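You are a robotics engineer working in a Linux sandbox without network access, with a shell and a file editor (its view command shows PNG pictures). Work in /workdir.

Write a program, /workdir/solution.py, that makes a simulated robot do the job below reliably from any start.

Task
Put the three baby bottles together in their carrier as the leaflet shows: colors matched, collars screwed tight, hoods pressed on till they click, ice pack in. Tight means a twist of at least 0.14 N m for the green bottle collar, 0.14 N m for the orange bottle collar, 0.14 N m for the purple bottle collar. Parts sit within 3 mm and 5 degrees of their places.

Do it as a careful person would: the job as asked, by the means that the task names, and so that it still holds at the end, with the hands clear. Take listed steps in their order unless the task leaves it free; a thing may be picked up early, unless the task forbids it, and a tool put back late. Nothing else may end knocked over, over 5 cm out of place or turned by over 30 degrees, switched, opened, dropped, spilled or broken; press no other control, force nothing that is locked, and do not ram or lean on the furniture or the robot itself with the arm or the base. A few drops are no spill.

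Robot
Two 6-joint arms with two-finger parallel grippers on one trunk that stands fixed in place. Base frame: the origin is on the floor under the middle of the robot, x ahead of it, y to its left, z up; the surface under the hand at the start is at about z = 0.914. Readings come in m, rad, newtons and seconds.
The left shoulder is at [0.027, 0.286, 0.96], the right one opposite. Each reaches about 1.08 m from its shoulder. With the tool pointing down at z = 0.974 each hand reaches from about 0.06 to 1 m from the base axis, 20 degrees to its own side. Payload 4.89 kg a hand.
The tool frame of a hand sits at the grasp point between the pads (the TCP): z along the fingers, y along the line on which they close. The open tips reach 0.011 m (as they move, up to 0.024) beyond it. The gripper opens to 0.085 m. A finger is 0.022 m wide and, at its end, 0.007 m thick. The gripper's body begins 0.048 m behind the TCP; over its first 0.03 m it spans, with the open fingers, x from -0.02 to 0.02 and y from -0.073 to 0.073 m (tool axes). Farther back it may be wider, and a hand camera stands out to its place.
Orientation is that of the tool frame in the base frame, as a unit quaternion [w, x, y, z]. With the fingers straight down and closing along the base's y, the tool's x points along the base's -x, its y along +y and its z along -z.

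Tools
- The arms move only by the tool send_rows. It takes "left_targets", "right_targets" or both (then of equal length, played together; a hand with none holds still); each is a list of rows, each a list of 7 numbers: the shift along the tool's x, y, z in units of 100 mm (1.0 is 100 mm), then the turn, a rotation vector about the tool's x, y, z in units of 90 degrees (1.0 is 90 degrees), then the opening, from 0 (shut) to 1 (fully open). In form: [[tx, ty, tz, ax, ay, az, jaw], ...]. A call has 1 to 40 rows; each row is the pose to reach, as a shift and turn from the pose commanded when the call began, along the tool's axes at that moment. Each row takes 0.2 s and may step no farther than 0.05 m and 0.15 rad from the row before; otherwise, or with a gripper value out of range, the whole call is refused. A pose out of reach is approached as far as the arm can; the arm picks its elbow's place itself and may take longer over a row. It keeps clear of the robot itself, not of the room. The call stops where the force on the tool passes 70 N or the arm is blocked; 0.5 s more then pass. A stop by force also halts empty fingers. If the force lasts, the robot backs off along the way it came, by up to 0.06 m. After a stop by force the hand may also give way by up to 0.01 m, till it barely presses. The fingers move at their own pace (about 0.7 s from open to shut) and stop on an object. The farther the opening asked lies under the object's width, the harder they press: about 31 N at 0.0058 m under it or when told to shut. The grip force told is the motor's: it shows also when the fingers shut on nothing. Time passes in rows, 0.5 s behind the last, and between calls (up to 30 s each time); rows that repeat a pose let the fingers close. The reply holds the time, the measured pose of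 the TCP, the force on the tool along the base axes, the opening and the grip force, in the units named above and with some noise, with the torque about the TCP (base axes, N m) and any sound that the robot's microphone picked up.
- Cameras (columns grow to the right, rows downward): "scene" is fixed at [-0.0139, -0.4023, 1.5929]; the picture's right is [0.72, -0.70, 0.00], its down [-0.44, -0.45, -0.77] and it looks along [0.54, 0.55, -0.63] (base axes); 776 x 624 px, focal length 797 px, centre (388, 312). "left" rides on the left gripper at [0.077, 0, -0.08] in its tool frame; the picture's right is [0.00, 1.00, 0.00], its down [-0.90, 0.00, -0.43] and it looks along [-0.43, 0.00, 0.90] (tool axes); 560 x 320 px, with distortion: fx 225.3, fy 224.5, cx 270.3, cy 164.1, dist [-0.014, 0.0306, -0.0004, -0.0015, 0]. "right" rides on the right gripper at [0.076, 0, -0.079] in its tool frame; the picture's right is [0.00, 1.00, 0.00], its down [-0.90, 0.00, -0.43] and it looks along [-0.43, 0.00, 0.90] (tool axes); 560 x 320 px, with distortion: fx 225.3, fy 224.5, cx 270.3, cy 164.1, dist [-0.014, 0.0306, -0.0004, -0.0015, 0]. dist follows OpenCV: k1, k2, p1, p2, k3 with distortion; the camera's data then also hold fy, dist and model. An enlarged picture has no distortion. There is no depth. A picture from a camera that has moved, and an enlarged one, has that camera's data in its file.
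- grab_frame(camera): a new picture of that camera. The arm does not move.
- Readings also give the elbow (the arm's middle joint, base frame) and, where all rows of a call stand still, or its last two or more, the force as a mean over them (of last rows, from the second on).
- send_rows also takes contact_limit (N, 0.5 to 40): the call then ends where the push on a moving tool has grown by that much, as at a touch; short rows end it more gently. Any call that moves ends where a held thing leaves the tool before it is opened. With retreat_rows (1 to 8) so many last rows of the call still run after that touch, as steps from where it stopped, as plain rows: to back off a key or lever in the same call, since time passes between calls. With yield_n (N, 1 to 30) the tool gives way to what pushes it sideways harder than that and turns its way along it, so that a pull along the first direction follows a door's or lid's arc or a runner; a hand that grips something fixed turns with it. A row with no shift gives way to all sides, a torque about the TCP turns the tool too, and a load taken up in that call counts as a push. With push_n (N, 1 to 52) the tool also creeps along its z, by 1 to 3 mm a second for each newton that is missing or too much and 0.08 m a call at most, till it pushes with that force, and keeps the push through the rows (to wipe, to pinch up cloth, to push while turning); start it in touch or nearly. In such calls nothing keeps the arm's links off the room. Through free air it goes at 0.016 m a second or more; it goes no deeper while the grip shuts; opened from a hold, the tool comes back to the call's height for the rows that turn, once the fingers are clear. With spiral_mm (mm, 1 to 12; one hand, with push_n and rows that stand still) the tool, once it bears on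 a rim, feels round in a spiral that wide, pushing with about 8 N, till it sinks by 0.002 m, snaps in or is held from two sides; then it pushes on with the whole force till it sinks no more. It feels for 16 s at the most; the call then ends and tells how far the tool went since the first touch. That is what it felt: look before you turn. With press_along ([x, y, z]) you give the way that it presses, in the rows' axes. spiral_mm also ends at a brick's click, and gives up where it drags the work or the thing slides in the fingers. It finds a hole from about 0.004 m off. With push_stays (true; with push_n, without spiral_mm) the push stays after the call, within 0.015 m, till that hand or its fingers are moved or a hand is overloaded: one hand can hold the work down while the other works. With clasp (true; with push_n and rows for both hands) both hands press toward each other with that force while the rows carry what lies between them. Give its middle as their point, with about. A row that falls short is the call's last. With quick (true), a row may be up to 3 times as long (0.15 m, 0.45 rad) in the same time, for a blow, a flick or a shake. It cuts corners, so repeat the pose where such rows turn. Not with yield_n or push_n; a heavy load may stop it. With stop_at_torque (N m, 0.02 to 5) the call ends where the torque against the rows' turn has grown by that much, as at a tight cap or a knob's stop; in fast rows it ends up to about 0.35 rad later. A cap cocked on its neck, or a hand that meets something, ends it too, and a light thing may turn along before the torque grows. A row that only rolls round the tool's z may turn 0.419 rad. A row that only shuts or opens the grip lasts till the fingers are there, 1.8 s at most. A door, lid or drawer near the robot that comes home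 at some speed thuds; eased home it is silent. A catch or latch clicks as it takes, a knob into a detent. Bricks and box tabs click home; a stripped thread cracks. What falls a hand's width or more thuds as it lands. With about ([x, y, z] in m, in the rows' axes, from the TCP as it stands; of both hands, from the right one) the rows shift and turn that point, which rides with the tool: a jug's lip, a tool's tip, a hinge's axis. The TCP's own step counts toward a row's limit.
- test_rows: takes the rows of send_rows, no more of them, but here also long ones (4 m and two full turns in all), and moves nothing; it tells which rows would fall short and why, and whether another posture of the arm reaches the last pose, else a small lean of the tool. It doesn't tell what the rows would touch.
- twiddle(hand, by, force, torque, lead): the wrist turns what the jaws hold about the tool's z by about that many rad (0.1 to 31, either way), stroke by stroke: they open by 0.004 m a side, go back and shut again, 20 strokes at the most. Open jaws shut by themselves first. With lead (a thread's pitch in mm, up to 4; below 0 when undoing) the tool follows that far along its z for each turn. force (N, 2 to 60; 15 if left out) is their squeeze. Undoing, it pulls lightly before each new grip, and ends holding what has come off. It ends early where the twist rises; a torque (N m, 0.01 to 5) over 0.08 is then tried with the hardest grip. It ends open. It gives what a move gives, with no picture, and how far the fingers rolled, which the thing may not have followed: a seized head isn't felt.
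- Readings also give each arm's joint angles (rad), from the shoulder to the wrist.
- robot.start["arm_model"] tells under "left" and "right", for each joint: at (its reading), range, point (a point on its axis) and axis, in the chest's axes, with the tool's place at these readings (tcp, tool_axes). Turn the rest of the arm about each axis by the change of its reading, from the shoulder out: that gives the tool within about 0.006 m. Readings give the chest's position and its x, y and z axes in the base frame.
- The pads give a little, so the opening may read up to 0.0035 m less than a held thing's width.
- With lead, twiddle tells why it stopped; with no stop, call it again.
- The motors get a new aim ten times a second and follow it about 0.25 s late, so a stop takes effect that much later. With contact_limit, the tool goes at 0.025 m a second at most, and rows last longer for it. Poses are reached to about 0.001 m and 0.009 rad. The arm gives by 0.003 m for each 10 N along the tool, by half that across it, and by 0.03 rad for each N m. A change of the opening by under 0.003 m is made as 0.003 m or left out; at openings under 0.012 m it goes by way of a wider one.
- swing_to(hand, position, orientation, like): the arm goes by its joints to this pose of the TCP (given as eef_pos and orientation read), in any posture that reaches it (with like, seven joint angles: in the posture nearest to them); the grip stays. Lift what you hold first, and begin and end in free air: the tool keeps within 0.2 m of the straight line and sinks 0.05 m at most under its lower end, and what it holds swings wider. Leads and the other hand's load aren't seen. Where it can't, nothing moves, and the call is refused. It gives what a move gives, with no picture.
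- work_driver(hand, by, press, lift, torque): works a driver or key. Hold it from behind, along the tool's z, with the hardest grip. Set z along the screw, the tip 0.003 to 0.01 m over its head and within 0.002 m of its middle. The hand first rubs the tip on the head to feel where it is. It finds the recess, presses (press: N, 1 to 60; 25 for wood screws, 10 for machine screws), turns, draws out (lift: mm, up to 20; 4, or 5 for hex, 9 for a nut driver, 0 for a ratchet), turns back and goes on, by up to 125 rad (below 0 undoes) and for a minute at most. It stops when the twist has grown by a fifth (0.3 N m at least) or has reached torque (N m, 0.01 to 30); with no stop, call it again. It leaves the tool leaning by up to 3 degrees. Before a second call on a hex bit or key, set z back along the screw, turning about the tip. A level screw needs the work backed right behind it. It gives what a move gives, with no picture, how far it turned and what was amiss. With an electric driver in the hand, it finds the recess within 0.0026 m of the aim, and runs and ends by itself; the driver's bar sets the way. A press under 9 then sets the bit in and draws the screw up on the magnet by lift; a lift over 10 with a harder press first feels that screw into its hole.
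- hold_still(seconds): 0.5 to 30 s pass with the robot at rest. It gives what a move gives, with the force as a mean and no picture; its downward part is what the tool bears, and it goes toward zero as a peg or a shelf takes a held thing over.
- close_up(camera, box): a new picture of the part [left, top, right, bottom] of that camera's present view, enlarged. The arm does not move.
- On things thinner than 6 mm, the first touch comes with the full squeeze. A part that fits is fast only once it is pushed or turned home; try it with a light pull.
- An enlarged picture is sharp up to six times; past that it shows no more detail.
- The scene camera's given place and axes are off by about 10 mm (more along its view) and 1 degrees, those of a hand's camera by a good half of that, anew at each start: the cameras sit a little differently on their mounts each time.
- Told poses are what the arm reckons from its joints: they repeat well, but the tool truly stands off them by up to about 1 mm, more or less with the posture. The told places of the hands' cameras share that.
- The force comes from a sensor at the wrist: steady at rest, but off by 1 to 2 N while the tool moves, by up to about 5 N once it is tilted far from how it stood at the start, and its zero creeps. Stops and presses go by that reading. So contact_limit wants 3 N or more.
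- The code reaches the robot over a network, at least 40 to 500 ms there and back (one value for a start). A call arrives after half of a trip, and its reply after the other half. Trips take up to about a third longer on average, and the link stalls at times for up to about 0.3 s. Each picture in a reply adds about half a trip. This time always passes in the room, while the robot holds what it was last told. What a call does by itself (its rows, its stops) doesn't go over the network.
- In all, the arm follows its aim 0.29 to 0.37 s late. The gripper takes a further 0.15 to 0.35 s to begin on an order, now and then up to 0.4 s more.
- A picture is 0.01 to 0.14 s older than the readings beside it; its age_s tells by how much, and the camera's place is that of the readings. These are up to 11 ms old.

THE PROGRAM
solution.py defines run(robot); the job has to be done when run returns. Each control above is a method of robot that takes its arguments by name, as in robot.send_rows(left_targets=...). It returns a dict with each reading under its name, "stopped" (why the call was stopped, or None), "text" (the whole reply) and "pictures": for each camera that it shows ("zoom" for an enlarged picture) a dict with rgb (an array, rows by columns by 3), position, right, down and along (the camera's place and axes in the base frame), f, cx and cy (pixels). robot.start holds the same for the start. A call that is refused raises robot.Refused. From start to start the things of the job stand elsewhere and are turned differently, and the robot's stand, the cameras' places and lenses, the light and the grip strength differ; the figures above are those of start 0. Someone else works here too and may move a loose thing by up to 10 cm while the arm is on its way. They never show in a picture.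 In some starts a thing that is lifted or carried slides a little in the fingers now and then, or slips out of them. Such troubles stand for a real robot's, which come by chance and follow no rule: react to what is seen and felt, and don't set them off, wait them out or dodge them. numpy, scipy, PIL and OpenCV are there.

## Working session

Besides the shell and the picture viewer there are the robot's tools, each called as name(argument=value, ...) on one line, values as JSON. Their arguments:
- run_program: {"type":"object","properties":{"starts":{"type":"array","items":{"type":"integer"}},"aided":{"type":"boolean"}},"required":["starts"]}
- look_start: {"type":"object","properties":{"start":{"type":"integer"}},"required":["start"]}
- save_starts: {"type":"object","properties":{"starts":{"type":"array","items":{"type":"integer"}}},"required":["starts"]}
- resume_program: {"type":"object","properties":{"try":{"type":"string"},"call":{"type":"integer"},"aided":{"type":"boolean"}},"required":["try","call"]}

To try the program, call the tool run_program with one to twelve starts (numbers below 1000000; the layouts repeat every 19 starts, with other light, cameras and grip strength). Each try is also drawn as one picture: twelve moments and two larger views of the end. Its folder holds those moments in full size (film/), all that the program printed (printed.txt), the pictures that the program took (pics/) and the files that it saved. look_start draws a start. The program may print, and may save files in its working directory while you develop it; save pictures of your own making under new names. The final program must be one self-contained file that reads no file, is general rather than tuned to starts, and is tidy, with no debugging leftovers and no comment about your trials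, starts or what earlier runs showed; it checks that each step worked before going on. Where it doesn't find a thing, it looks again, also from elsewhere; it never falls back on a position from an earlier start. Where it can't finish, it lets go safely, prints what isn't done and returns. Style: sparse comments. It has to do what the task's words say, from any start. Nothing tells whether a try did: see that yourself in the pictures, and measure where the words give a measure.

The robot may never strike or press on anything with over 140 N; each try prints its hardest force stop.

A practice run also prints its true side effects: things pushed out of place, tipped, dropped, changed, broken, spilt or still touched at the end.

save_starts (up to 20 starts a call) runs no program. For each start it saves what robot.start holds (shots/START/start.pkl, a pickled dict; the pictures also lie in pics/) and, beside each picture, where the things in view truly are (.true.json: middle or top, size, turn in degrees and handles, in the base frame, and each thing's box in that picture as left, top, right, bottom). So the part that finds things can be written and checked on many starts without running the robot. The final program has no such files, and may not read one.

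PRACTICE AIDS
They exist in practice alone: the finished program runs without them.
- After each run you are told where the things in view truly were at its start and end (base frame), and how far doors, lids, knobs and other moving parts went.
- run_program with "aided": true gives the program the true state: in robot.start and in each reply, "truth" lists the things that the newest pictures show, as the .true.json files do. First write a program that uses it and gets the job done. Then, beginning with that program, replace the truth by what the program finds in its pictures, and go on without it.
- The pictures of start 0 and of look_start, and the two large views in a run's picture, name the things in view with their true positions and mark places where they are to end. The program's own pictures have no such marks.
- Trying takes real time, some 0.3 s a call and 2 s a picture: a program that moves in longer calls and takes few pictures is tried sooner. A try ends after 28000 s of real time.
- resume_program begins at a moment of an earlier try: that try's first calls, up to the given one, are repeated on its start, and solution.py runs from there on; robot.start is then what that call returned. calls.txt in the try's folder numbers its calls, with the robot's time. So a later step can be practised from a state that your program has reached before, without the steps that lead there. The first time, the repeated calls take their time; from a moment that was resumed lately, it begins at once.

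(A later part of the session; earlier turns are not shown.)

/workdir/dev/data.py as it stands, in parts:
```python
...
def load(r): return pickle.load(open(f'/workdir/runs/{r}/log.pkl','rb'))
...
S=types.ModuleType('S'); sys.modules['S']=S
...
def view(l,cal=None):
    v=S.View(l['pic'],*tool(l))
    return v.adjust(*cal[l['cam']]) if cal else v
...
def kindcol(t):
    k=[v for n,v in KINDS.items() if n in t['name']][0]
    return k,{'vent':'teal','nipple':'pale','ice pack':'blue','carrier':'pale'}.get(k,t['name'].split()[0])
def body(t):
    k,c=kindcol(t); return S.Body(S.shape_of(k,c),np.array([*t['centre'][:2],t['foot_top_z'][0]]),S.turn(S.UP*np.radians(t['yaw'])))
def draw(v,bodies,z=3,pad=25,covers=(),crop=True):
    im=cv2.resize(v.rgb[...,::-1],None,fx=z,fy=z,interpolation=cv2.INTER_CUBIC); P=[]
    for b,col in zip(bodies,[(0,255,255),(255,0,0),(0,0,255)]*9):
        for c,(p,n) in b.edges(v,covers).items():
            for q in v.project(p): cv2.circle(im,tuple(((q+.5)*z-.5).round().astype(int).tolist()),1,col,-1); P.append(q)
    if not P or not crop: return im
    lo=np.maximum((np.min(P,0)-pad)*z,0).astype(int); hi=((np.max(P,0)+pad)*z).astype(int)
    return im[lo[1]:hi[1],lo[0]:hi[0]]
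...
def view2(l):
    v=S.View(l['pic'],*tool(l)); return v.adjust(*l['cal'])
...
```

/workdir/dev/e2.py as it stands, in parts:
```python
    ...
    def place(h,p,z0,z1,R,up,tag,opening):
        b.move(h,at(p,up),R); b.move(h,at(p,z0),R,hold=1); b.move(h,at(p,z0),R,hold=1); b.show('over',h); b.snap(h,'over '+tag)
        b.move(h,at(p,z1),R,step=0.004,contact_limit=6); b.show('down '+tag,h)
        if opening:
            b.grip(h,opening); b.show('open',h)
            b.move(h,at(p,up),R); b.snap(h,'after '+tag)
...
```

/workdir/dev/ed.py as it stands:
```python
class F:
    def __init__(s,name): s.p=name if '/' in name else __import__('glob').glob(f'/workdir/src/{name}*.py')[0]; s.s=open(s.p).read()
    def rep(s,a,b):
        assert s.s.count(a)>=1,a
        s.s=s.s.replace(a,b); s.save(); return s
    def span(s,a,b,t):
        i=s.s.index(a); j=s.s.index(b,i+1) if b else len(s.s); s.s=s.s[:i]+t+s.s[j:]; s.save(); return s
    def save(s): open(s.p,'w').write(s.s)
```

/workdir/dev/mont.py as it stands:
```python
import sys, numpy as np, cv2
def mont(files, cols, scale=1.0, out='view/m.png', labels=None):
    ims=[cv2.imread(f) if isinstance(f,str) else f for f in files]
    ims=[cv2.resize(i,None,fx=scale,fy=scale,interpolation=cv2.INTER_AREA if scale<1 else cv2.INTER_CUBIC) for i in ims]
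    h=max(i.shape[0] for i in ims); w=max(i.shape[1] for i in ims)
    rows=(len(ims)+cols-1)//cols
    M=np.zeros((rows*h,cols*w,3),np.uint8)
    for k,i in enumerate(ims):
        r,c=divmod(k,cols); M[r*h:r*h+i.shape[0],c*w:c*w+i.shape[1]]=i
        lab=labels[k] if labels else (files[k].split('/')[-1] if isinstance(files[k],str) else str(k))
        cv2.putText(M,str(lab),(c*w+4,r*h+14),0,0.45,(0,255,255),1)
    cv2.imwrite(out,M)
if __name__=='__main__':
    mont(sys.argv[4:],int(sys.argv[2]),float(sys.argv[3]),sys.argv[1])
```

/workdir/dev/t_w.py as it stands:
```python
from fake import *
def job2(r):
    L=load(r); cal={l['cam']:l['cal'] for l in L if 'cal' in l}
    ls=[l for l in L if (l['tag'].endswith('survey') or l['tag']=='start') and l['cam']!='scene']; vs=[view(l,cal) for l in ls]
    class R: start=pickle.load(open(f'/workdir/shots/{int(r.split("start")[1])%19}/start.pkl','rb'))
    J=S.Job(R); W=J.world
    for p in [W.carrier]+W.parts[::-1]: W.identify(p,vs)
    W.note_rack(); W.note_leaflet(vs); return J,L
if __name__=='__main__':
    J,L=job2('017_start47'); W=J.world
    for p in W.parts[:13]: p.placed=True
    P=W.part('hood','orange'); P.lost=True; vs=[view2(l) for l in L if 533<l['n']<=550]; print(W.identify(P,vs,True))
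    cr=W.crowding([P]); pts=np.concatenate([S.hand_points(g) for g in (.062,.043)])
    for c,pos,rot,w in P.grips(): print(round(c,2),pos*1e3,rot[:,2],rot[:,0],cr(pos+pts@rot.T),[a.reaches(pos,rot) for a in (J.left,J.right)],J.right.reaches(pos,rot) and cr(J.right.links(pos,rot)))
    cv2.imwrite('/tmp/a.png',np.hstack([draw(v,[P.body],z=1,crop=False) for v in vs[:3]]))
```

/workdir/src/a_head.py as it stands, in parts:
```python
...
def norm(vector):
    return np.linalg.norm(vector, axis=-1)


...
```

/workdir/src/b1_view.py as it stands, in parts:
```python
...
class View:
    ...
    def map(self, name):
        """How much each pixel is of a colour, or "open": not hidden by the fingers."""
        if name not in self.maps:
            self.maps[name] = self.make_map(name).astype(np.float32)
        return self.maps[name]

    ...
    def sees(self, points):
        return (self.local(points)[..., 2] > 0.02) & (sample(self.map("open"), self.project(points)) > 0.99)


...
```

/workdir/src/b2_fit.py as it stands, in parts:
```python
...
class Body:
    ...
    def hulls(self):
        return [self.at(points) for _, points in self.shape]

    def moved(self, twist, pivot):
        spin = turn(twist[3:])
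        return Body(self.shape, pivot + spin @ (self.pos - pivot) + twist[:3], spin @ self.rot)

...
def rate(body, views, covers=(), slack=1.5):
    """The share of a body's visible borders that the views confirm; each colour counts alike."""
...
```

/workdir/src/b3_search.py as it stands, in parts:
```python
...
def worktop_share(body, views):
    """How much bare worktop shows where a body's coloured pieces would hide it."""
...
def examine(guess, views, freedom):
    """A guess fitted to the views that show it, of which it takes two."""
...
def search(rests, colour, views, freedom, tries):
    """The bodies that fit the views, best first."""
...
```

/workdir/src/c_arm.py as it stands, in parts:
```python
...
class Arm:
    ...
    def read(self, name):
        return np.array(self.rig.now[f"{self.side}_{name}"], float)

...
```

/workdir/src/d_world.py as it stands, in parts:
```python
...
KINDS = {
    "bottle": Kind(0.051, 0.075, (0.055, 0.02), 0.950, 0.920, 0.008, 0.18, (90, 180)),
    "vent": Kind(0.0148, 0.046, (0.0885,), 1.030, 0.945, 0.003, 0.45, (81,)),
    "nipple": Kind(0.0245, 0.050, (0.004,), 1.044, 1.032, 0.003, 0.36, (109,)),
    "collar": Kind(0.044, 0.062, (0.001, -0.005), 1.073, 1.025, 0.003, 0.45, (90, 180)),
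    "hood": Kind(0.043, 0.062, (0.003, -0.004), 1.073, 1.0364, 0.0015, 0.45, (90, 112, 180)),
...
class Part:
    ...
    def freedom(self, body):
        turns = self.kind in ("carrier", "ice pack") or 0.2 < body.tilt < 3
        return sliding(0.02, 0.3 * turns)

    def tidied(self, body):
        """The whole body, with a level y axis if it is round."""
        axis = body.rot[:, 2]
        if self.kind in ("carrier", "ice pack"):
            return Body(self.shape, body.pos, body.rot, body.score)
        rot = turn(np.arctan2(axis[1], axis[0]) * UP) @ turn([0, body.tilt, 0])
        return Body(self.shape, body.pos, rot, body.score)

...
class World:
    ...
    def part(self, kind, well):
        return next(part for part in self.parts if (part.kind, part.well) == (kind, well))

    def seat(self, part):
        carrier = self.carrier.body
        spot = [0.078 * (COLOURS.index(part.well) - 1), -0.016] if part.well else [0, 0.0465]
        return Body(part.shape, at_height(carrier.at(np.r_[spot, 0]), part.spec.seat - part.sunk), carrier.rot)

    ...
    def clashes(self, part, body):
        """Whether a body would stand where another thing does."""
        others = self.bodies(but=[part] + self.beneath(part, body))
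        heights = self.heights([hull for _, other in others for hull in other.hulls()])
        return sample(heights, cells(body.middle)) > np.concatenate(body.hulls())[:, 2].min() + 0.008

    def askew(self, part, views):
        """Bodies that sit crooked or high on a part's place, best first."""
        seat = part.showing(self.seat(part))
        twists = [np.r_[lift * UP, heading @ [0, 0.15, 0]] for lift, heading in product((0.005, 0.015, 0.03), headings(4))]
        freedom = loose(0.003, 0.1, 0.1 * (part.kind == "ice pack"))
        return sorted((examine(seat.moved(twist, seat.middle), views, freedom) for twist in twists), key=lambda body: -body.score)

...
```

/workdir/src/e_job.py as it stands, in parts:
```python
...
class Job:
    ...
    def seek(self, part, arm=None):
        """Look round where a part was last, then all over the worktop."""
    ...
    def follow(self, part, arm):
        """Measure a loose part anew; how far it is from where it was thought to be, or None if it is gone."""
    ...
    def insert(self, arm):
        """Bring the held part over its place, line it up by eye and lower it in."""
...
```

View /tmp/a.png

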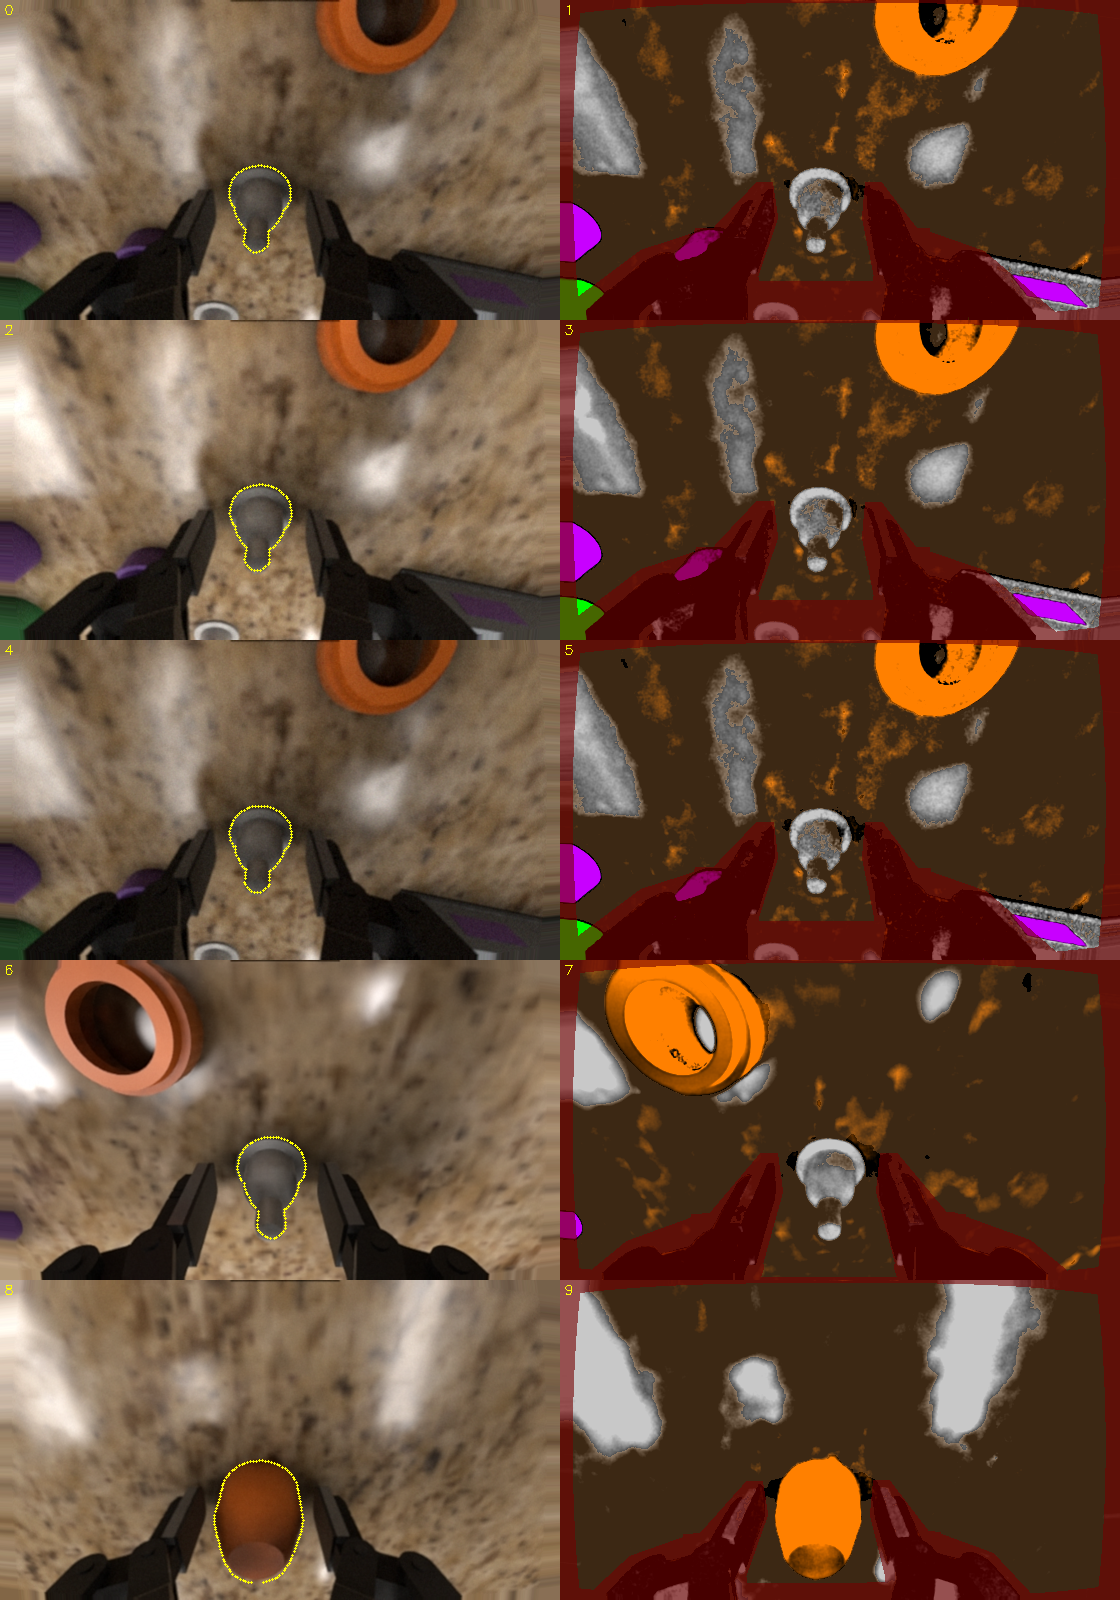

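```bash
cd /workdir; grep -n "orange collar" runs/020_start61/trace.txt | cut -c1-150 | head -20
cat > /tmp/t2.py <<'E'
import sys; sys.path.insert(0,'/workdir/dev')
from t_w import *
J,L=job2('020_start61'); W=J.world
for p in W.parts[:10]: p.placed=True
P=W.part('collar','orange'); print('was',P.body.pos); P.lost=True
ims=[]
for lo,hi in ((315,330),(330,345)):
    ls=[l for l in L if lo<l['n']<=hi and 'look_round' in l['tag']]; vs=[view2(l) for l in ls]
    t=[t for l in ls for t in l['truth'] if 'orange bottle collar' in t['name']][0]; b=body(t); print(t['centre'],[l['n'] for l in ls])
    print('true', [round(S.rate(b,[v]),2) for v in vs],[round(float(S.worktop_share(b,[v])),2) for v in vs], S.examine(b,vs,P.freedom(b)).score, 'clash',W.clashes(P,b))
    rests=P.rests(True)
    for x in S.search(rests,'orange',vs,P.freedom,40)[:5]: print(x.middle,np.degrees(x.tilt).round(),round(x.score,2),W.clashes(P,x))
    ims+=[draw(v,[b],z=1,crop=False) for v in vs]
mont(ims,3,0.8,out='/tmp/a.png')
E
python /tmp/t2.py
```

```text
86: 578.3 #312 follow orange collar shift 0.7 0.87 err [-0.2  0.8  0.2] true tilt 0
87: 583.8 #315 follow orange collar shift None 0.87 err [-75.2  30.8   0.2] true tilt 0
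88: 609.6 #330 identify orange collar False False False
89: 634.7 #345 identify orange collar True [423.6 -47.2 924.3] tilt 180 score 0.45 err [ 0.6 -1.2  0.3] true tilt 0
90: 641.1 #347 follow orange collar shift 0.0 0.45 err [ 0.6 -1.2  0.3] true tilt 0
91: 648.6 #351 follow orange collar shift 0.0 0.45 err [ 0.6 -1.2  0.3] true tilt 0
92: 651.0 #352 take orange collar right gap 0.0448 29.0 yaw -0.00 lean 35
97: 707.6 #384 identify orange collar True [463.4 -33.  936.5] tilt 90 score 0.89 err [-0.6 -0.  -0.5] true tilt 90
98: 714.9 #386 follow orange collar shift 0.0 0.89 err [-0.6 -0.  -0.5] true tilt 90
99: 722.6 #390 follow orange collar shift 0.0 0.89 err [-0.6 -0.  -0.5] true tilt 90
100: 725.0 #391 take orange collar right gap 0.0444 23.2 yaw 1.06 lean 45
105: 782.6 #423 identify orange collar True [399.6  -0.5 924.2] tilt 0 score 0.52 err [-0.4 -0.5  0.2] true tilt 0
106: 788.3 #426 follow orange collar shift 0.6 0.87 err [-0.5  0.   0.2] true tilt 0
107: 796.4 #431 follow orange collar shift 0.4 0.87 err [-0.8 -0.2  0.2] true tilt 0
108: 799.1 #432 take orange collar right gap 0.0444 23.5 yaw -0.00 lean 0
113: 819.4 #445 confirm orange collar err [-1.1  0.4 -0.8] true tilt 0
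117: 901.1 #474 run_down orange collar
133:1136.8 #583 tighten orange collar [0.08, 0.1, 0.14, 0.13, 0.15, 0.17, 0.17, 0.18, 0.17, 0.18, 0.19, 0.21, 0.24]
was [ 0.35 -0.02  0.91]
[0.423, -0.046, 0.924] [318, 320, 322, 328, 330]
true [0.59, 0.82, 0.49, 0.34, 0.33] [0.0, 0.0, 0.14, 0.23, 0.48] 0.42048144 clash False
[ 0.68 -0.18  0.94] 90.0 0.68 True
[ 0.68 -0.18  0.94] 90.0 0.68 True
[ 0.69 -0.19  0.92] 180.0 0.66 True
[ 0.69 -0.18  0.94] 90.0 0.65 True
[ 0.69 -0.19  0.94] 90.0 0.65 True
[0.423, -0.046, 0.924] [333, 335, 337, 343, 345]
true [0.73, 0.76, 0.28, 0.8, 0.23] [0.0, 0.0, 0.52, 0.0, 0.53] 0.4271304 clash False
[ 0.69 -0.19  0.92] 180.0 0.69 True
[ 0.7  -0.19  0.92] 0.0 0.69 True
[ 0.68 -0.19  0.94] 90.0 0.58 True
[ 0.69 -0.19  0.94] 90.0 0.54 True
[ 0.69 -0.19  0.94] 90.0 0.52 True
```

View /tmp/a.png

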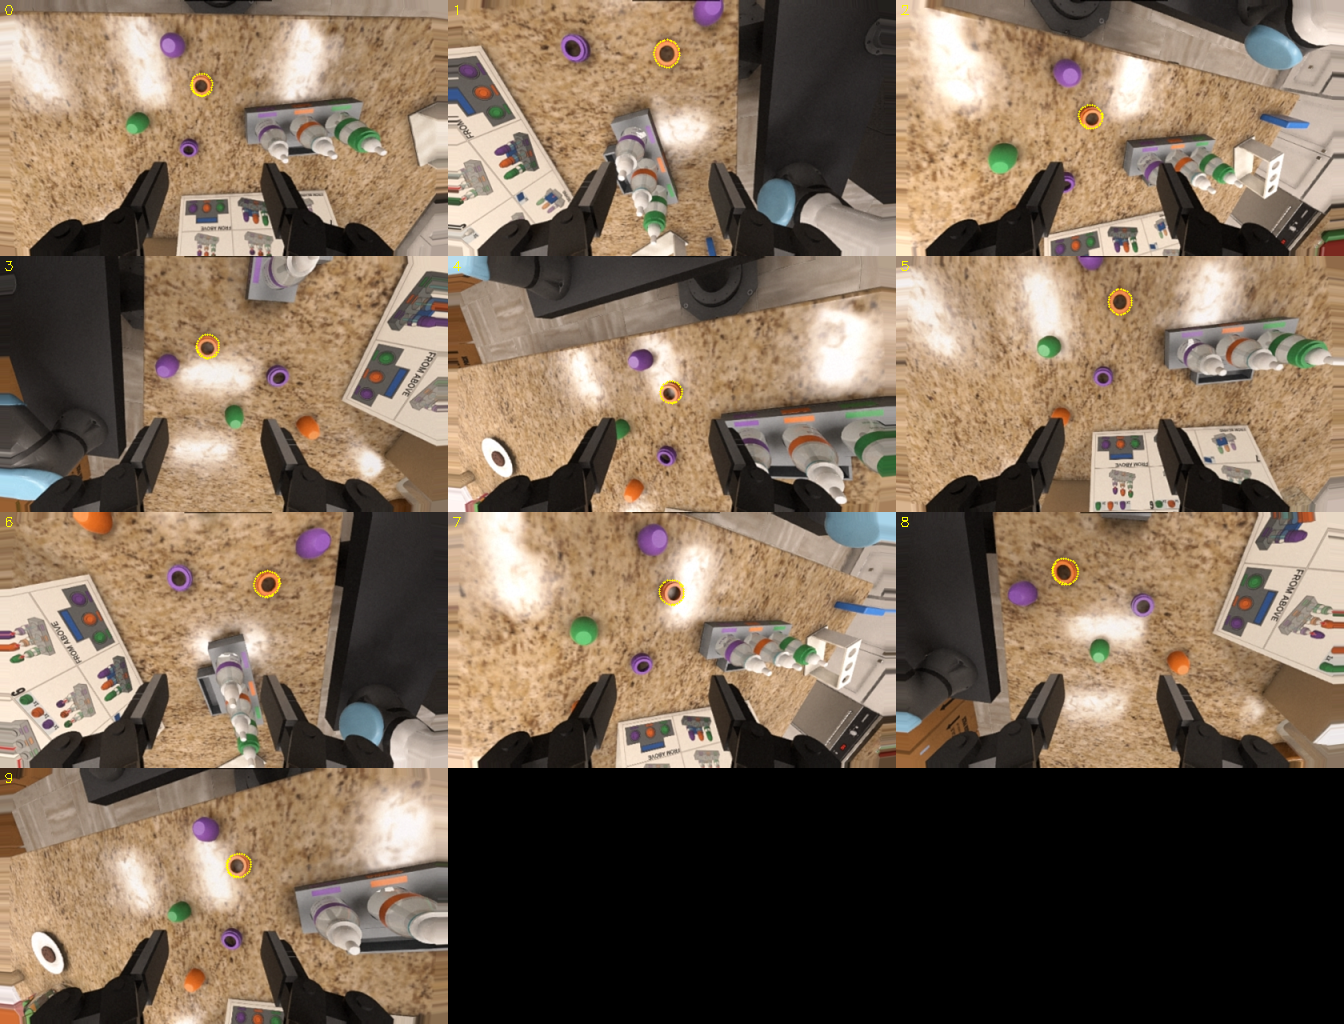

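```bash
cd /workdir; ls runs | cut -d_ -f1 | uniq -c | tr '\n' ' '; cat > dev/t_rob.py <<'E'
import sys; sys.path.insert(0,'/workdir/dev')
from data import *
from multiprocessing import Pool
def per_view(b,vs):
    ws=[v for v in vs if np.mean(v.sees(np.concatenate(b.hulls())))>.5]
    return sorted((S.rate(b,[v])-float(S.worktop_share(b,[v])) for v in ws),reverse=True)
def one(r):
    cv2.setNumThreads(1)
    L=load(r); out=[]
    if not any('cal' in l for l in L): return out
    cal={l['cam']:l['cal'] for l in L if 'cal' in l}
    for cam in ('right','left'):
        ls=[l for l in L if l['tag'].endswith('survey') and l['cam']==cam]; vs=[view(l,cal) for l in ls]
        T={(t['name'],tuple(t['centre'])):t for l in L[:14] for t in l['truth']}.values()
        for k,c,w in [('collar',c,c) for c in S.COLOURS]+[('hood',c,c) for c in S.COLOURS]+[('bottle',c,c) for c in S.COLOURS]+[('nipple','pale','green'),('vent','teal','green'),('ice pack','blue','')]:
            P=S.Part(k,c,w)
            for b in S.search(P.rests(True),c,vs,P.freedom,14):
                if b.score<.1: continue
                b2=P.tidied(b); best=('none',9)
                for t in T:
                    try: tk,tc=kindcol(t)
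                    except IndexError: continue
                    d=np.linalg.norm((b2.middle-t['centre'])[:2])
                    if d<best[1]: best=((tk,tc),d)
                same=best[0]==(k,c) and best[1]<.02
                lab='true' if same and best[1]<.005 and b.tilt<.2 else 'flip' if same and b.tilt>3 else 'wrongpose' if same else 'other' if best[1]<.035 else 'false'
                out.append((r,cam,k,c,lab,b.score,per_view(b,vs),b2.middle,b.tilt))
    return out
if __name__=='__main__':
    R=[d.split('/')[-1] for d in sorted(glob.glob('/workdir/runs/0[12]*')) if d.split('/')[-1][:3] in('019','020')]
    with Pool(2) as p: res=sum(p.map(one,R),[])
    pickle.dump(res,open('/tmp/rob.pkl','wb')); print(len(res))
E
time OMP_NUM_THREADS=1 python dev/t_rob.py
```

```text
      1 002       1 003       1 004       1 005       1 006       1 007       1 008       1 009       1 010       1 011       1 012       2 013      12 014       1 015       2 016      10 017       6 018       6 019      10 020 2683
real	1m21.062s
user	2m38.190s
sys	0m2.042s
```

```bash
cd /workdir; cat > /tmp/t3.py <<'E'
import pickle,numpy as np
R=pickle.load(open('/tmp/rob.pkl','rb'))
def rob(p,f): 
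    n=max(2,int(np.ceil(f*len(p)))); return np.mean(p[:n])
for k in ('collar','hood','bottle','nipple','vent','ice pack'):
  for name,g in (('old',lambda r:r[5]),('.6',lambda r:rob(r[6],.6)),('.75',lambda r:rob(r[6],.75))):
    best={}
    for r in R:
        if r[2]==k and len(r[6])>=2:
            key=(r[0],r[1],r[3],r[4])+(tuple(np.round(r[7][:2]/.04)) if r[4]=='true' and k in('nipple','vent') else ())
            best[key]=max(best.get(key,0),g(r))
    s=''
    for lab in ('true','flip','wrongpose','false'):
        v=np.sort([x for q,x in best.items() if q[3]==lab])
        if len(v): s+=f" {lab} n{len(v)} "+str(np.round(v[:4] if lab=='true' else v[-3:],2))
    d=[best[q]-best[q[:3]+('flip',)] for q in best if q[3]=='true' and q[:3]+('flip',) in best]
    print(k,name,s,'margin',np.round(np.sort(d)[[0,1,2,len(d)//2]],2) if len(d)>3 else '')
E
python /tmp/t3.py
```

```text
collar old  true n72 [0.65 0.66 0.66 0.67] flip n78 [0.85 0.85 0.86] wrongpose n76 [0.58 0.61 0.62] false n20 [0.82 0.84 0.85] margin [-0.12 -0.1  -0.06  0.05]
collar .6  true n72 [0.59 0.59 0.6  0.6 ] flip n78 [0.77 0.78 0.79] wrongpose n76 [0.56 0.58 0.59] false n20 [0.79 0.79 0.81] margin [-0.13 -0.08 -0.07  0.04]
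collar .75  true n72 [0.54 0.59 0.6  0.6 ] flip n78 [0.76 0.76 0.77] wrongpose n76 [0.54 0.56 0.56] false n20 [0.76 0.77 0.78] margin [-0.09 -0.07 -0.07  0.05]
hood old  true n33 [0.48 0.82 0.83 0.84] flip n31 [0.5  0.51 0.51] wrongpose n35 [0.7  0.71 0.77] false n22 [0.93 0.93 0.93] margin [0.34 0.35 0.35 0.6 ]
hood .6  true n33 [0.42 0.76 0.76 0.78] flip n31 [0.46 0.47 0.48] wrongpose n35 [0.65 0.66 0.7 ] false n22 [0.84 0.84 0.85] margin [0.3  0.3  0.32 0.42]
hood .75  true n33 [0.41 0.73 0.75 0.76] flip n31 [0.45 0.45 0.45] wrongpose n35 [0.64 0.65 0.67] false n22 [0.84 0.84 0.85] margin [0.31 0.32 0.35 0.44]
bottle old  true n63 [0.19 0.3  0.34 0.35] flip n1 [0.13] wrongpose n7 [0.18 0.19 0.2 ] false n75 [0.29 0.3  0.3 ] margin 
bottle .6  true n63 [0.28 0.36 0.38 0.38] flip n1 [0.11] wrongpose n7 [0.17 0.18 0.19] false n75 [0.28 0.28 0.29] margin 
bottle .75  true n63 [0.23 0.32 0.32 0.34] flip n1 [0.11] wrongpose n7 [0.16 0.17 0.18] false n75 [0.27 0.27 0.28] margin 
nipple old  true n67 [0.48 0.49 0.54 0.58] wrongpose n30 [0.66 0.77 0.79] false n8 [0.33 0.42 0.45] margin 
nipple .6  true n67 [0.42 0.52 0.55 0.59] wrongpose n30 [0.6  0.69 0.71] false n8 [0.31 0.4  0.43] margin 
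nipple .75  true n67 [0.42 0.44 0.48 0.5 ] wrongpose n30 [0.6  0.69 0.71] false n8 [0.28 0.38 0.4 ] margin 
vent old  true n44 [0.81 0.85 0.85 0.85] false n8 [0.15 0.18 0.19] margin 
vent .6  true n44 [0.7  0.76 0.76 0.76] false n8 [0.23 0.3  0.34] margin 
vent .75  true n44 [0.7  0.73 0.74 0.75] false n8 [0.14 0.17 0.2 ] margin 
ice pack old  true n16 [0.75 0.77 0.77 0.78] wrongpose n14 [0.44 0.46 0.47] margin 
ice pack .6  true n16 [0.74 0.75 0.75 0.79] wrongpose n14 [0.47 0.48 0.5 ] margin 
ice pack .75  true n16 [0.74 0.75 0.75 0.79] wrongpose n14 [0.47 0.48 0.5 ] margin 
```

```bash
cd /workdir; cat > /tmp/t4.py <<'E'
import pickle,numpy as np
np.set_printoptions(precision=2,suppress=True)
R=pickle.load(open('/tmp/rob.pkl','rb')); seen=set()
for r in sorted(R,key=lambda r:-r[5]):
    if r[4]=='false' and r[5]>{'bottle':.25,'nipple':.3}.get(r[2],.4):
        key=(r[0],r[2],r[3],tuple(np.round(r[7][:2]/.05)))
        if key not in seen: seen.add(key); print(r[0],r[1],r[2],r[3],round(r[5],2),r[7],round(np.degrees(r[8])),len(r[6]))
E
python /tmp/t4.py | head -50; grep -l "true tilt 18" runs/*/trace.txt
```

```text
020_start65 right hood purple 0.93 [ 0.39 -0.21  0.94] 0 4
019_start58 right hood purple 0.93 [ 0.39 -0.21  0.94] 0 4
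019_start57 right hood purple 0.93 [ 0.43 -0.19  0.94] 0 4
020_start67 right hood purple 0.93 [ 0.37 -0.16  0.94] 0 4
020_start69 right hood purple 0.92 [ 0.44 -0.18  0.94] 0 4
020_start64 right hood purple 0.92 [ 0.37 -0.12  0.94] 0 5
020_start68 right hood purple 0.92 [ 0.36 -0.06  0.94] 0 5
020_start62 right hood purple 0.92 [ 0.36 -0.1   0.94] 0 5
020_start63 right hood purple 0.92 [ 0.37 -0.13  0.94] 0 5
019_start55 right hood purple 0.92 [ 0.38 -0.07  0.94] 0 5
020_start66 right hood purple 0.92 [ 0.35 -0.13  0.94] 0 5
019_start59 right hood purple 0.91 [ 0.36 -0.06  0.94] 0 5
020_start70 right hood purple 0.9 [ 0.45 -0.18  0.94] 0 4
020_start61 right hood purple 0.9 [ 0.35 -0.1   0.94] 0 4
019_start56 right hood purple 0.89 [ 0.35 -0.16  0.94] 0 3
019_start60 right hood purple 0.88 [ 0.33 -0.08  0.94] 0 4
020_start62 right collar purple 0.85 [ 0.36 -0.1   0.92] 180 5
019_start55 right collar purple 0.84 [ 0.38 -0.07  0.92] 180 5
019_start59 right collar purple 0.82 [ 0.36 -0.06  0.92] 180 5
020_start69 right collar purple 0.81 [ 0.44 -0.18  0.92] 180 4
020_start63 right collar purple 0.81 [ 0.37 -0.13  0.92] 180 5
020_start68 right collar purple 0.81 [ 0.36 -0.06  0.92] 180 5
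019_start57 right collar purple 0.8 [ 0.43 -0.19  0.92] 180 4
020_start64 right collar purple 0.79 [ 0.37 -0.12  0.92] 180 5
020_start70 right collar purple 0.78 [ 0.45 -0.18  0.92] 180 4
020_start61 right collar purple 0.78 [ 0.35 -0.1   0.92] 180 5
019_start58 right collar purple 0.77 [ 0.39 -0.21  0.92] 180 4
020_start67 right collar purple 0.76 [ 0.37 -0.16  0.92] 180 4
020_start66 right collar purple 0.76 [ 0.35 -0.13  0.92] 180 5
020_start65 right collar purple 0.75 [ 0.39 -0.21  0.92] 180 4
019_start60 right collar purple 0.74 [ 0.33 -0.08  0.92] 180 4
019_start56 right collar purple 0.72 [ 0.35 -0.16  0.92] 180 3
020_start69 left hood purple 0.68 [ 0.44 -0.16  0.94] 90 2
020_start63 left hood purple 0.66 [ 0.37 -0.12  0.94] 90 2
020_start69 left collar purple 0.66 [ 0.44 -0.16  0.94] 90 2
020_start63 left collar purple 0.65 [ 0.37 -0.12  0.94] 90 2
020_start67 right nipple pale 0.52 [0.46 0.5  0.92] 109 1
019_start56 left nipple pale 0.45 [0.72 0.06 0.92] 109 3
019_start57 right nipple pale 0.42 [0.4  0.5  0.92] 109 2
019_start60 right bottle orange 0.4 [0.7  0.4  0.97] 180 1
019_start60 left nipple pale 0.33 [0.73 0.09 0.92] 109 3
020_start61 left bottle green 0.3 [0.76 0.03 0.94] 90 2
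020_start62 right bottle green 0.3 [0.52 0.41 0.97] 180 2
019_start56 left bottle green 0.29 [0.74 0.07 0.94] 90 2
019_start56 right bottle purple 0.29 [0.39 0.48 0.97] 180 2
020_start65 left bottle green 0.29 [0.74 0.03 0.94] 90 2
020_start70 right bottle purple 0.28 [0.49 0.46 0.97] 180 2
020_start70 left bottle purple 0.28 [0.71 0.1  0.94] 90 1
020_start70 right bottle purple 0.28 [0.73 0.11 0.94] 90 3
019_start55 right bottle green 0.28 [0.74 0.19 0.94] 90 1
runs/018_start51/trace.txt
runs/018_start53/trace.txt
runs/019_start55/trace.txt
runs/019_start56/trace.txt
runs/019_start59/trace.txt
```

```bash
cd /workdir; cp -r src /tmp/src_020; cat > /tmp/e.py <<'E'
import sys; sys.path.insert(0,'/workdir/dev')
from ed import F
F('b3').rep('''    """A guess fitted to the views that show it, of which it takes two."""''','''    """A guess fitted to the views that show it, of which it takes two; glare may spoil some of them."""''').rep('''    body.score -= worktop_share(body, witnesses)
''','''    witnesses.sort(key=lambda view: worktop_share(body, [view]) - rate(body, [view]))
    best = witnesses[:max(2, round(0.65 * len(witnesses)))]
    body.score = rate(body, best) - worktop_share(body, best)
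''')
F('d_').rep('''    placed: bool = False
''','''    handled: bool = False
    placed: bool = False
''').rep('''            bodies = sorted(bodies + self.askew(part, views), key=lambda body: -body.score)
        for body in bodies:
''','''            bodies += self.askew(part, views)
        doubt = 0 if part.handled else 0.06  # per radian of tilt
        for body in sorted(bodies, key=lambda body: doubt * body.tilt - body.score):
''').rep('''        """Bodies that sit crooked or high on a part's place, best first."""''','''        """Bodies that sit crooked or high on a part's place."""''').rep('''        return sorted((examine(seat.moved(twist, seat.middle), views, freedom) for twist in twists), key=lambda body: -body.score)''','''        return [examine(seat.moved(twist, seat.middle), views, freedom) for twist in twists]''')
F('b3').rep('''    """The bodies that fit the views, best first."""''','''    """The most promising guesses, fitted to the views."""''').rep('''    return sorted((examine(guess, views, freedom(guess)) for guess in tried), key=lambda body: -body.score)''','''    return [examine(guess, views, freedom(guess)) for guess in tried]''')
F('e_').rep('''worktop_share(seen, [view]) < 0.3:''','''worktop_share(seen, [view]) < 0.6:''').rep('''        for _ in range(5):
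            if part.lost:
                self.seek(part)''','''        for attempt in range(5):
            if part.lost:
                self.seek(part)''').rep('''            shift = self.follow(part, arm)
            if touched or shift is None or shift > 0.004:
                part.lost = touched or shift is None
                continue
''','''            shift = self.follow(part, arm)
            part.lost = touched or (shift is None and attempt < 2)  # later on, the grip has to tell
            if part.lost or (shift or 0) > 0.004:
                continue
''').rep('''            part.lost = True
            if arm.read("grasp_force")''','''            part.lost = part.handled = True
            if arm.read("grasp_force")''').rep('''np.interp(twists[-1], (0.04''','''np.interp(max(twists), (0.04''')
E
python /tmp/e.py; cat > dev/t_sur.py <<'E'
import sys; sys.path.insert(0,'/workdir/dev')
from t_w import *
from multiprocessing import Pool
def one(r):
    cv2.setNumThreads(1)
    try: J,L=job2(r)
    except Exception as e: return f'{r} {e!r}'
    W=J.world; T=[t for l in L[:14] for t in l['truth']]; s=r
    for p in [W.carrier]+W.parts:
        if p.lost: s+=f' LOST {p}'; continue
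        c=[t for t in T if any(n in t['name'] for n in KINDS) and kindcol(t)[0]==p.kind and (p.kind not in('bottle','collar','hood') or kindcol(t)[1]==p.colour)]
        if not c: continue
        d=min(np.linalg.norm((p.body.middle-t['centre'])[:2]) for t in c)
        if d>.004: s+=f' {p} off {d*1e3:.0f} ({p.body.score:.2f})'
    return s+' min '+' '.join(f"{k[0]}{min([p.body.score for p in [W.carrier]+W.parts if p.kind==k and not p.lost] or [0]):.2f}" for k in S.KINDS)
if __name__=='__main__':
    R=[d.split('/')[-1] for d in sorted(glob.glob('/workdir/runs/0*')) if d.split('/')[-1][:3] in sys.argv[1:]]
    with Pool(2) as p:
        for s in p.imap(one,R): print(s)
E
python /tmp/t2.py; time OMP_NUM_THREADS=1 python dev/t_sur.py 017 018 019 020
```

```text
was [ 0.35 -0.02  0.91]
[0.423, -0.046, 0.924] [318, 320, 322, 328, 330]
true [0.59, 0.82, 0.49, 0.34, 0.33] [0.0, 0.0, 0.14, 0.23, 0.48] 0.69350237 clash False
[ 0.42 -0.05  0.92] 0.0 0.72 False
[ 0.42 -0.05  0.92] 180.0 0.61 False
[ 0.68 -0.18  0.94] 90.0 0.68 True
[ 0.68 -0.18  0.94] 90.0 0.68 True
[ 0.69 -0.19  0.94] 90.0 0.65 True
[0.423, -0.046, 0.924] [333, 335, 337, 343, 345]
true [0.73, 0.76, 0.28, 0.8, 0.23] [0.0, 0.0, 0.52, 0.0, 0.53] 0.85541517 clash False
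[ 0.42 -0.05  0.92] 0.0 0.85 False
[ 0.42 -0.05  0.92] 180.0 0.73 False
[ 0.69 -0.19  0.94] 90.0 0.6 True
[ 0.7  -0.19  0.92] 0.0 0.7 True
[ 0.69 -0.19  0.94] 90.0 0.52 True
017_start38 min b0.50 v0.88 n0.82 c0.84 h0.91 i0.89 c0.75
017_start39 min b0.55 v0.79 n0.81 c0.86 h0.91 i0.78 c0.70
017_start41 min b0.46 v0.90 n0.78 c0.82 h0.85 i0.80 c0.73
017_start42 min b0.61 v0.86 n0.81 c0.84 h0.91 i0.90 c0.60
017_start43 min b0.54 v0.89 n0.76 c0.84 h0.87 i0.82 c0.63
017_start44 min b0.48 v0.86 n0.82 c0.85 h0.90 i0.87 c0.69
017_start45 min b0.56 v0.86 n0.82 c0.86 h0.88 i0.90 c0.71
017_start46 min b0.59 v0.91 n0.79 c0.85 h0.89 i0.85 c0.72
017_start47 min b0.51 v0.83 n0.77 c0.87 h0.88 i0.84 c0.68
017_start48 min b0.49 v0.89 n0.79 c0.86 h0.88 i0.86 c0.76
018_start49 min b0.56 v0.88 n0.83 c0.86 h0.85 i0.80 c0.80
018_start50 min b0.45 v0.92 n0.78 c0.80 h0.76 i0.77 c0.58
018_start51 min b0.54 v0.91 n0.79 c0.86 h0.89 i0.89 c0.66
018_start52 min b0.44 v0.83 n0.87 c0.87 h0.89 i0.89 c0.68
018_start53 min b0.61 v0.86 n0.76 c0.79 h0.88 i0.76 c0.55
018_start54 min b0.42 v0.89 n0.79 c0.84 h0.90 i0.83 c0.67
019_start55 min b0.54 v0.89 n0.78 c0.84 h0.89 i0.85 c0.75
019_start56 min b0.54 v0.90 n0.77 c0.86 h0.89 i0.88 c0.72
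019_start57 min b0.42 v0.88 n0.81 c0.85 h0.91 i0.82 c0.68
019_start58 min b0.60 v0.86 n0.82 c0.83 h0.90 i0.81 c0.78
019_start59 min b0.54 v0.89 n0.88 c0.82 h0.89 i0.90 c0.75
019_start60 min b0.51 v0.92 n0.83 c0.84 h0.88 i0.80 c0.72
020_start61 min b0.61 v0.87 n0.79 c0.86 h0.88 i0.91 c0.66
020_start62 min b0.49 v0.83 n0.82 c0.85 h0.88 i0.84 c0.73
020_start63 min b0.51 v0.88 n0.76 c0.87 h0.90 i0.87 c0.72
020_start64 min b0.48 v0.86 n0.79 c0.86 h0.88 i0.88 c0.56
020_start65 min b0.60 v0.89 n0.79 c0.84 h0.88 i0.87 c0.66
020_start66 min b0.49 v0.86 n0.73 c0.84 h0.65 i0.88 c0.55
020_start67 min b0.55 v0.89 n0.73 c0.86 h0.90 i0.85 c0.78
020_start68 min b0.45 v0.90 n0.77 c0.83 h0.83 i0.87 c0.74
020_start69 min b0.45 v0.90 n0.84 c0.86 h0.88 i0.80 c0.73
020_start70 min b0.30 v0.89 n0.86 c0.85 h0.89 i0.81 c0.68
real	1m41.973s
user	3m11.386s
sys	0m8.420s
```

```bash
cd /workdir; cat > /tmp/e.py <<'E'
import sys; sys.path.insert(0,'/workdir/dev')
from ed import F
F('d_').rep('''        heights = self.heights([hull for _, other in others for hull in other.hulls()])
''','''        hulls = [hull for _, other in others for hull in other.hulls()] + ([] if part.kind == "vent" else self.rack)
        heights = np.maximum(self.heights(hulls), self.leaflet)
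''')
F('dev/t_sur.py').rep('''        c=[t for''','''        if p is not W.carrier and W.clashes(p,p.body): s+=f' CLASH {p}'
        c=[t for''')
E
python /tmp/e.py; OMP_NUM_THREADS=1 python dev/t_sur.py 017 018 019 020 | grep -v "start.. min"; grep -B3 -A3 -E "lower short (2[0-9]|1[0-9])\." runs/020_*/trace.txt runs/019*/trace.txt | sed 's/runs\///; s/\/trace.txt//; s/  */ /g' | cut -c1-150 | head -70
```

```text
020_start66-1023.3 #596 measure_hold [ 2.9 -1.9 6.7] pitch 70.0 0.51 err [ 2.9 -2.1 2. ] true tilt 110
020_start66-1035.1 #603 measure_hold [7.1 1.9 6.7] pitch 70.0 0.53 err [ 0.1 -1.5 0.7] true tilt 6
020_start66-1040.1 #605 ! send_rows rows<go<feel stopped in row 10 (left hand): the arm was blocked (forearm on something outside); the commanded pose
020_start66:1040.1 #605 lower short 12.5 yaw 2.98 F [-1.9 1.8 1.8]
020_start66-1043.7 #607 set_down [ 634.2 367.8 1019.8] lean 61
020_start66-1070.8 #625 identify green hood True [636.1 358.1 937.2] tilt 0 score 0.85 err [ 0.1 -1.9 0.1] true tilt 0
020_start66-1075.7 #628 follow green hood shift 0.8 0.84 err [ 0.9 -1.9 0.1] true tilt 0
--
020_start67- 138.2 #96 measure_hold [-0.6 -0.7 19.1] pitch 2.1 0.58 err [-0.1 -1.5 1.8] true tilt 0
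020_start67- 141.2 #98 measure_hold [-1.7 -1.2 19.1] pitch 2.1 0.51 err [-0.6 -1.7 1.9] true tilt 2
020_start67- 143.2 #100 measure_hold [-1.3 -1.4 19.1] pitch 2.1 0.45 err [-1.5 -1.5 1.9] true tilt 2
020_start67: 146.1 #102 lower short 26.6 yaw -0.78 F [-0.5 -0.8 1.4]
020_start67: 147.3 #103 lower short 26.6 yaw -0.78 F [-0.6 -1.6 0.3]
020_start67- 166.3 #104 ! send_rows rows<insert<install stopped in row 3 (left hand): it sank and bears again, or is held from two sides; the commande
020_start67- 167.6 #105 lower short 0.2 yaw -0.82 F [-0.6 0.3 1.1]
020_start67- 173.0 #109 confirm purple bottle err [-0. -0.9 0.3] true tilt 0
--
019_start55- 309.4 #205 measure_hold [-0.5 -1. 20.5] pitch -0.0 0.53 err [ 0.2 -1. 0.2] true tilt 1
019_start55- 311.9 #207 measure_hold [-1. -1.5 20.5] pitch -0.0 0.56 err [-0.8 -1.9 0.2] true tilt 1
019_start55- 313.9 #209 measure_hold [-0.7 -1.5 20.5] pitch 0.0 0.49 err [-0.8 -1.5 0.4] true tilt 1
019_start55: 319.5 #213 lower short 25.7 yaw -0.79 F [0.2 0.3 1. ]
019_start55: 320.8 #214 lower short 25.7 yaw -0.79 F [0.6 0. 1.6]
019_start55- 326.5 #215 ! send_rows rows<insert<insert stopped in row 3 (left hand): it sank and bears again, or is held from two sides; the commanded
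019_start55- 327.7 #216 lower short -0.1 yaw -0.79 F [0.7 0.5 1.5]
019_start55- 333.2 #220 confirm purple bottle err [ 1.3 -0. 0.3] true tilt 0
--
019_start55-1302.3 #841 measure_hold [ 0.3 0.5 13. ] pitch 0.0 0.61 err [ 1.7 -0.5 5.2] true tilt 180
019_start55-1304.3 #843 measure_hold [ 0.1 0.6 13. ] pitch 0.0 0.57 err [0.8 0.3 4.8] true tilt 175
019_start55-1305.9 #845 measure_hold [ 0.1 0.4 13. ] pitch 0.0 0.61 err [ 1.2 -0.3 5.5] true tilt 175
019_start55:1313.0 #849 lower short 13.7 yaw -0.00 F [ 0.7 -0.9 0.4]
019_start55:1314.3 #850 lower short 13.2 yaw -0.00 F [ 0.5 -0.9 -0.5]
019_start55-1331.7 #851 ! send_rows rows<insert<insert None ['the right tool went since the first touch: [0.0008, -0.0023, -0.0058]']
019_start55-1334.6 #852 lower short -11.9 yaw -0.00 F [ 0.7 1.4 10.8]
019_start55-1339.4 #856 TROUBLE in confirm the orange collar did not stay in its place
--
019_start55-1371.1 #879 measure_hold [ 0.7 0.7 13.3] pitch -9.7 0.76 err [1.2 0.1 4.1] true tilt 178
019_start55-1372.8 #881 measure_hold [ 0.6 0.8 13.3] pitch -9.7 0.83 err [0.7 0.1 3.4] true tilt 174
019_start55-1374.4 #883 measure_hold [ 0.3 0.5 13.3] pitch -9.7 0.84 err [1.3 0.1 4.2] true tilt 174
019_start55:1381.4 #887 lower short 14.4 yaw 0.00 F [ 0.7 -0.7 -0.2]
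019_start55:1382.9 #888 lower short 12.7 yaw -0.00 F [ 0.5 -0.6 0.7]
019_start55-1400.3 #889 ! send_rows rows<insert<insert None ['the right tool went since the first touch: [0.004, 0.0043, -0.0007]']
019_start55:1401.5 #890 lower short 12.0 yaw 0.01 F [ 0.4 -0.9 0.5]
019_start55-1404.8 #894 measure_hold [ 0.6 2.2 12.3] pitch -18.3 0.65 err [0.3 1.9 2.8] true tilt 179
019_start55-1406.6 #896 measure_hold [ 0.5 1.8 12.3] pitch -18.3 0.59 err [0.7 1.6 2.7] true tilt 173
019_start55:1413.6 #900 lower short 14.4 yaw 0.00 F [ 0. -1.1 -0.4]
019_start55:1415.1 #901 lower short 11.7 yaw 0.00 F [-0.2 -1.5 0.3]
019_start55-1418.5 #905 measure_hold [-0.7 3.4 12.3] pitch -18.3 0.26 err [0.6 3.1 2.8] true tilt 180
019_start55-1420.0 #907 measure_hold [ 0.5 2.3 11.8] pitch -24.7 0.51 err [-0.8 1.5 2.5] true tilt 180
019_start55:1425.9 #910 lower short 13.1 yaw 0.00 F [ 0.1 -1.1 -0.4]
019_start55:1427.3 #911 lower short 12.1 yaw 0.00 F [ 0.1 -1.2 -0.4]
019_start55-1430.7 #915 measure_hold [-1. 3.1 11.8] pitch -24.7 0.32 err [0.3 3.1 3.1] true tilt 179
019_start55-1432.2 #917 measure_hold [ 0.3 0.6 11.4] pitch -30.2 0.55 err [-0.7 0.1 2.6] true tilt 179
019_start55:1438.2 #920 lower short 12.8 yaw 0.01 F [-0.3 -1.3 0. ]
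019_start55:1439.7 #921 lower short 10.9 yaw 0.01 F [-0.4 -1.3 0.8]
019_start55-1448.7 #927 measure_hold [ 0. 1.2 10.9] pitch -34.8 0.54 err [-0.5 0.5 2.3] true tilt 162
019_start55-1452.8 #929 lower short 2.0 yaw 0.05 F [ 0. -0.7 0.9]
019_start55-1456.4 #931 set_down [ 607.2 237.9 1013. ] lean 18
--
019_start55-1566.4 #997 measure_hold [-7.6 0.6 13.8] pitch 45.0 0.46 err [-0.3 1.5 2.5] true tilt 90
019_start55-1573.8 #1001 measure_hold [-5.3 0.7 13.8] pitch 45.0 0.59 err [-0.9 -0.2 -0.1] true tilt 0
019_start55-1578.6 #1003 ! send_rows rows<go<feel stopped in row 7 (left hand): the arm was blocked (forearm on something outside); the commanded pose
019_start55:1578.6 #1003 lower short 24.9 yaw 2.41 F [ 0.7 -0.5 -1.7]
019_start55-1582.2 #1005 set_down [ 609. 243.8 1032.7] lean 45
019_start55-1596.9 #1013 follow purple collar shift 0.5 0.87 err [ 0.7 -0.7 0.2] true tilt 0
019_start55-1603.7 #1018 follow purple collar shift 0.3 0.87 err [ 0.7 -0.4 0.2] true tilt 0
--
019_start55-1888.9 #1173 take orange collar left gap 0.0444 20.4 yaw -0.79 lean 35
019_start55-1892.3 #1176 measure_hold [-2.4 -1.5 17.7] pitch 145.0 0.66 err [ 0.8 -2.8 1.3] true tilt 180
019_start55-1903.7 #1183 measure_hold [ 1.2 0.7 17.7] pitch 145.0 0.81 err [-0.6 -0.2 0.6] true tilt 90
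019_start55:1907.2 #1185 lower short 12.2 yaw 1.62 F [ 1.9 -0.2 -1.5]
```

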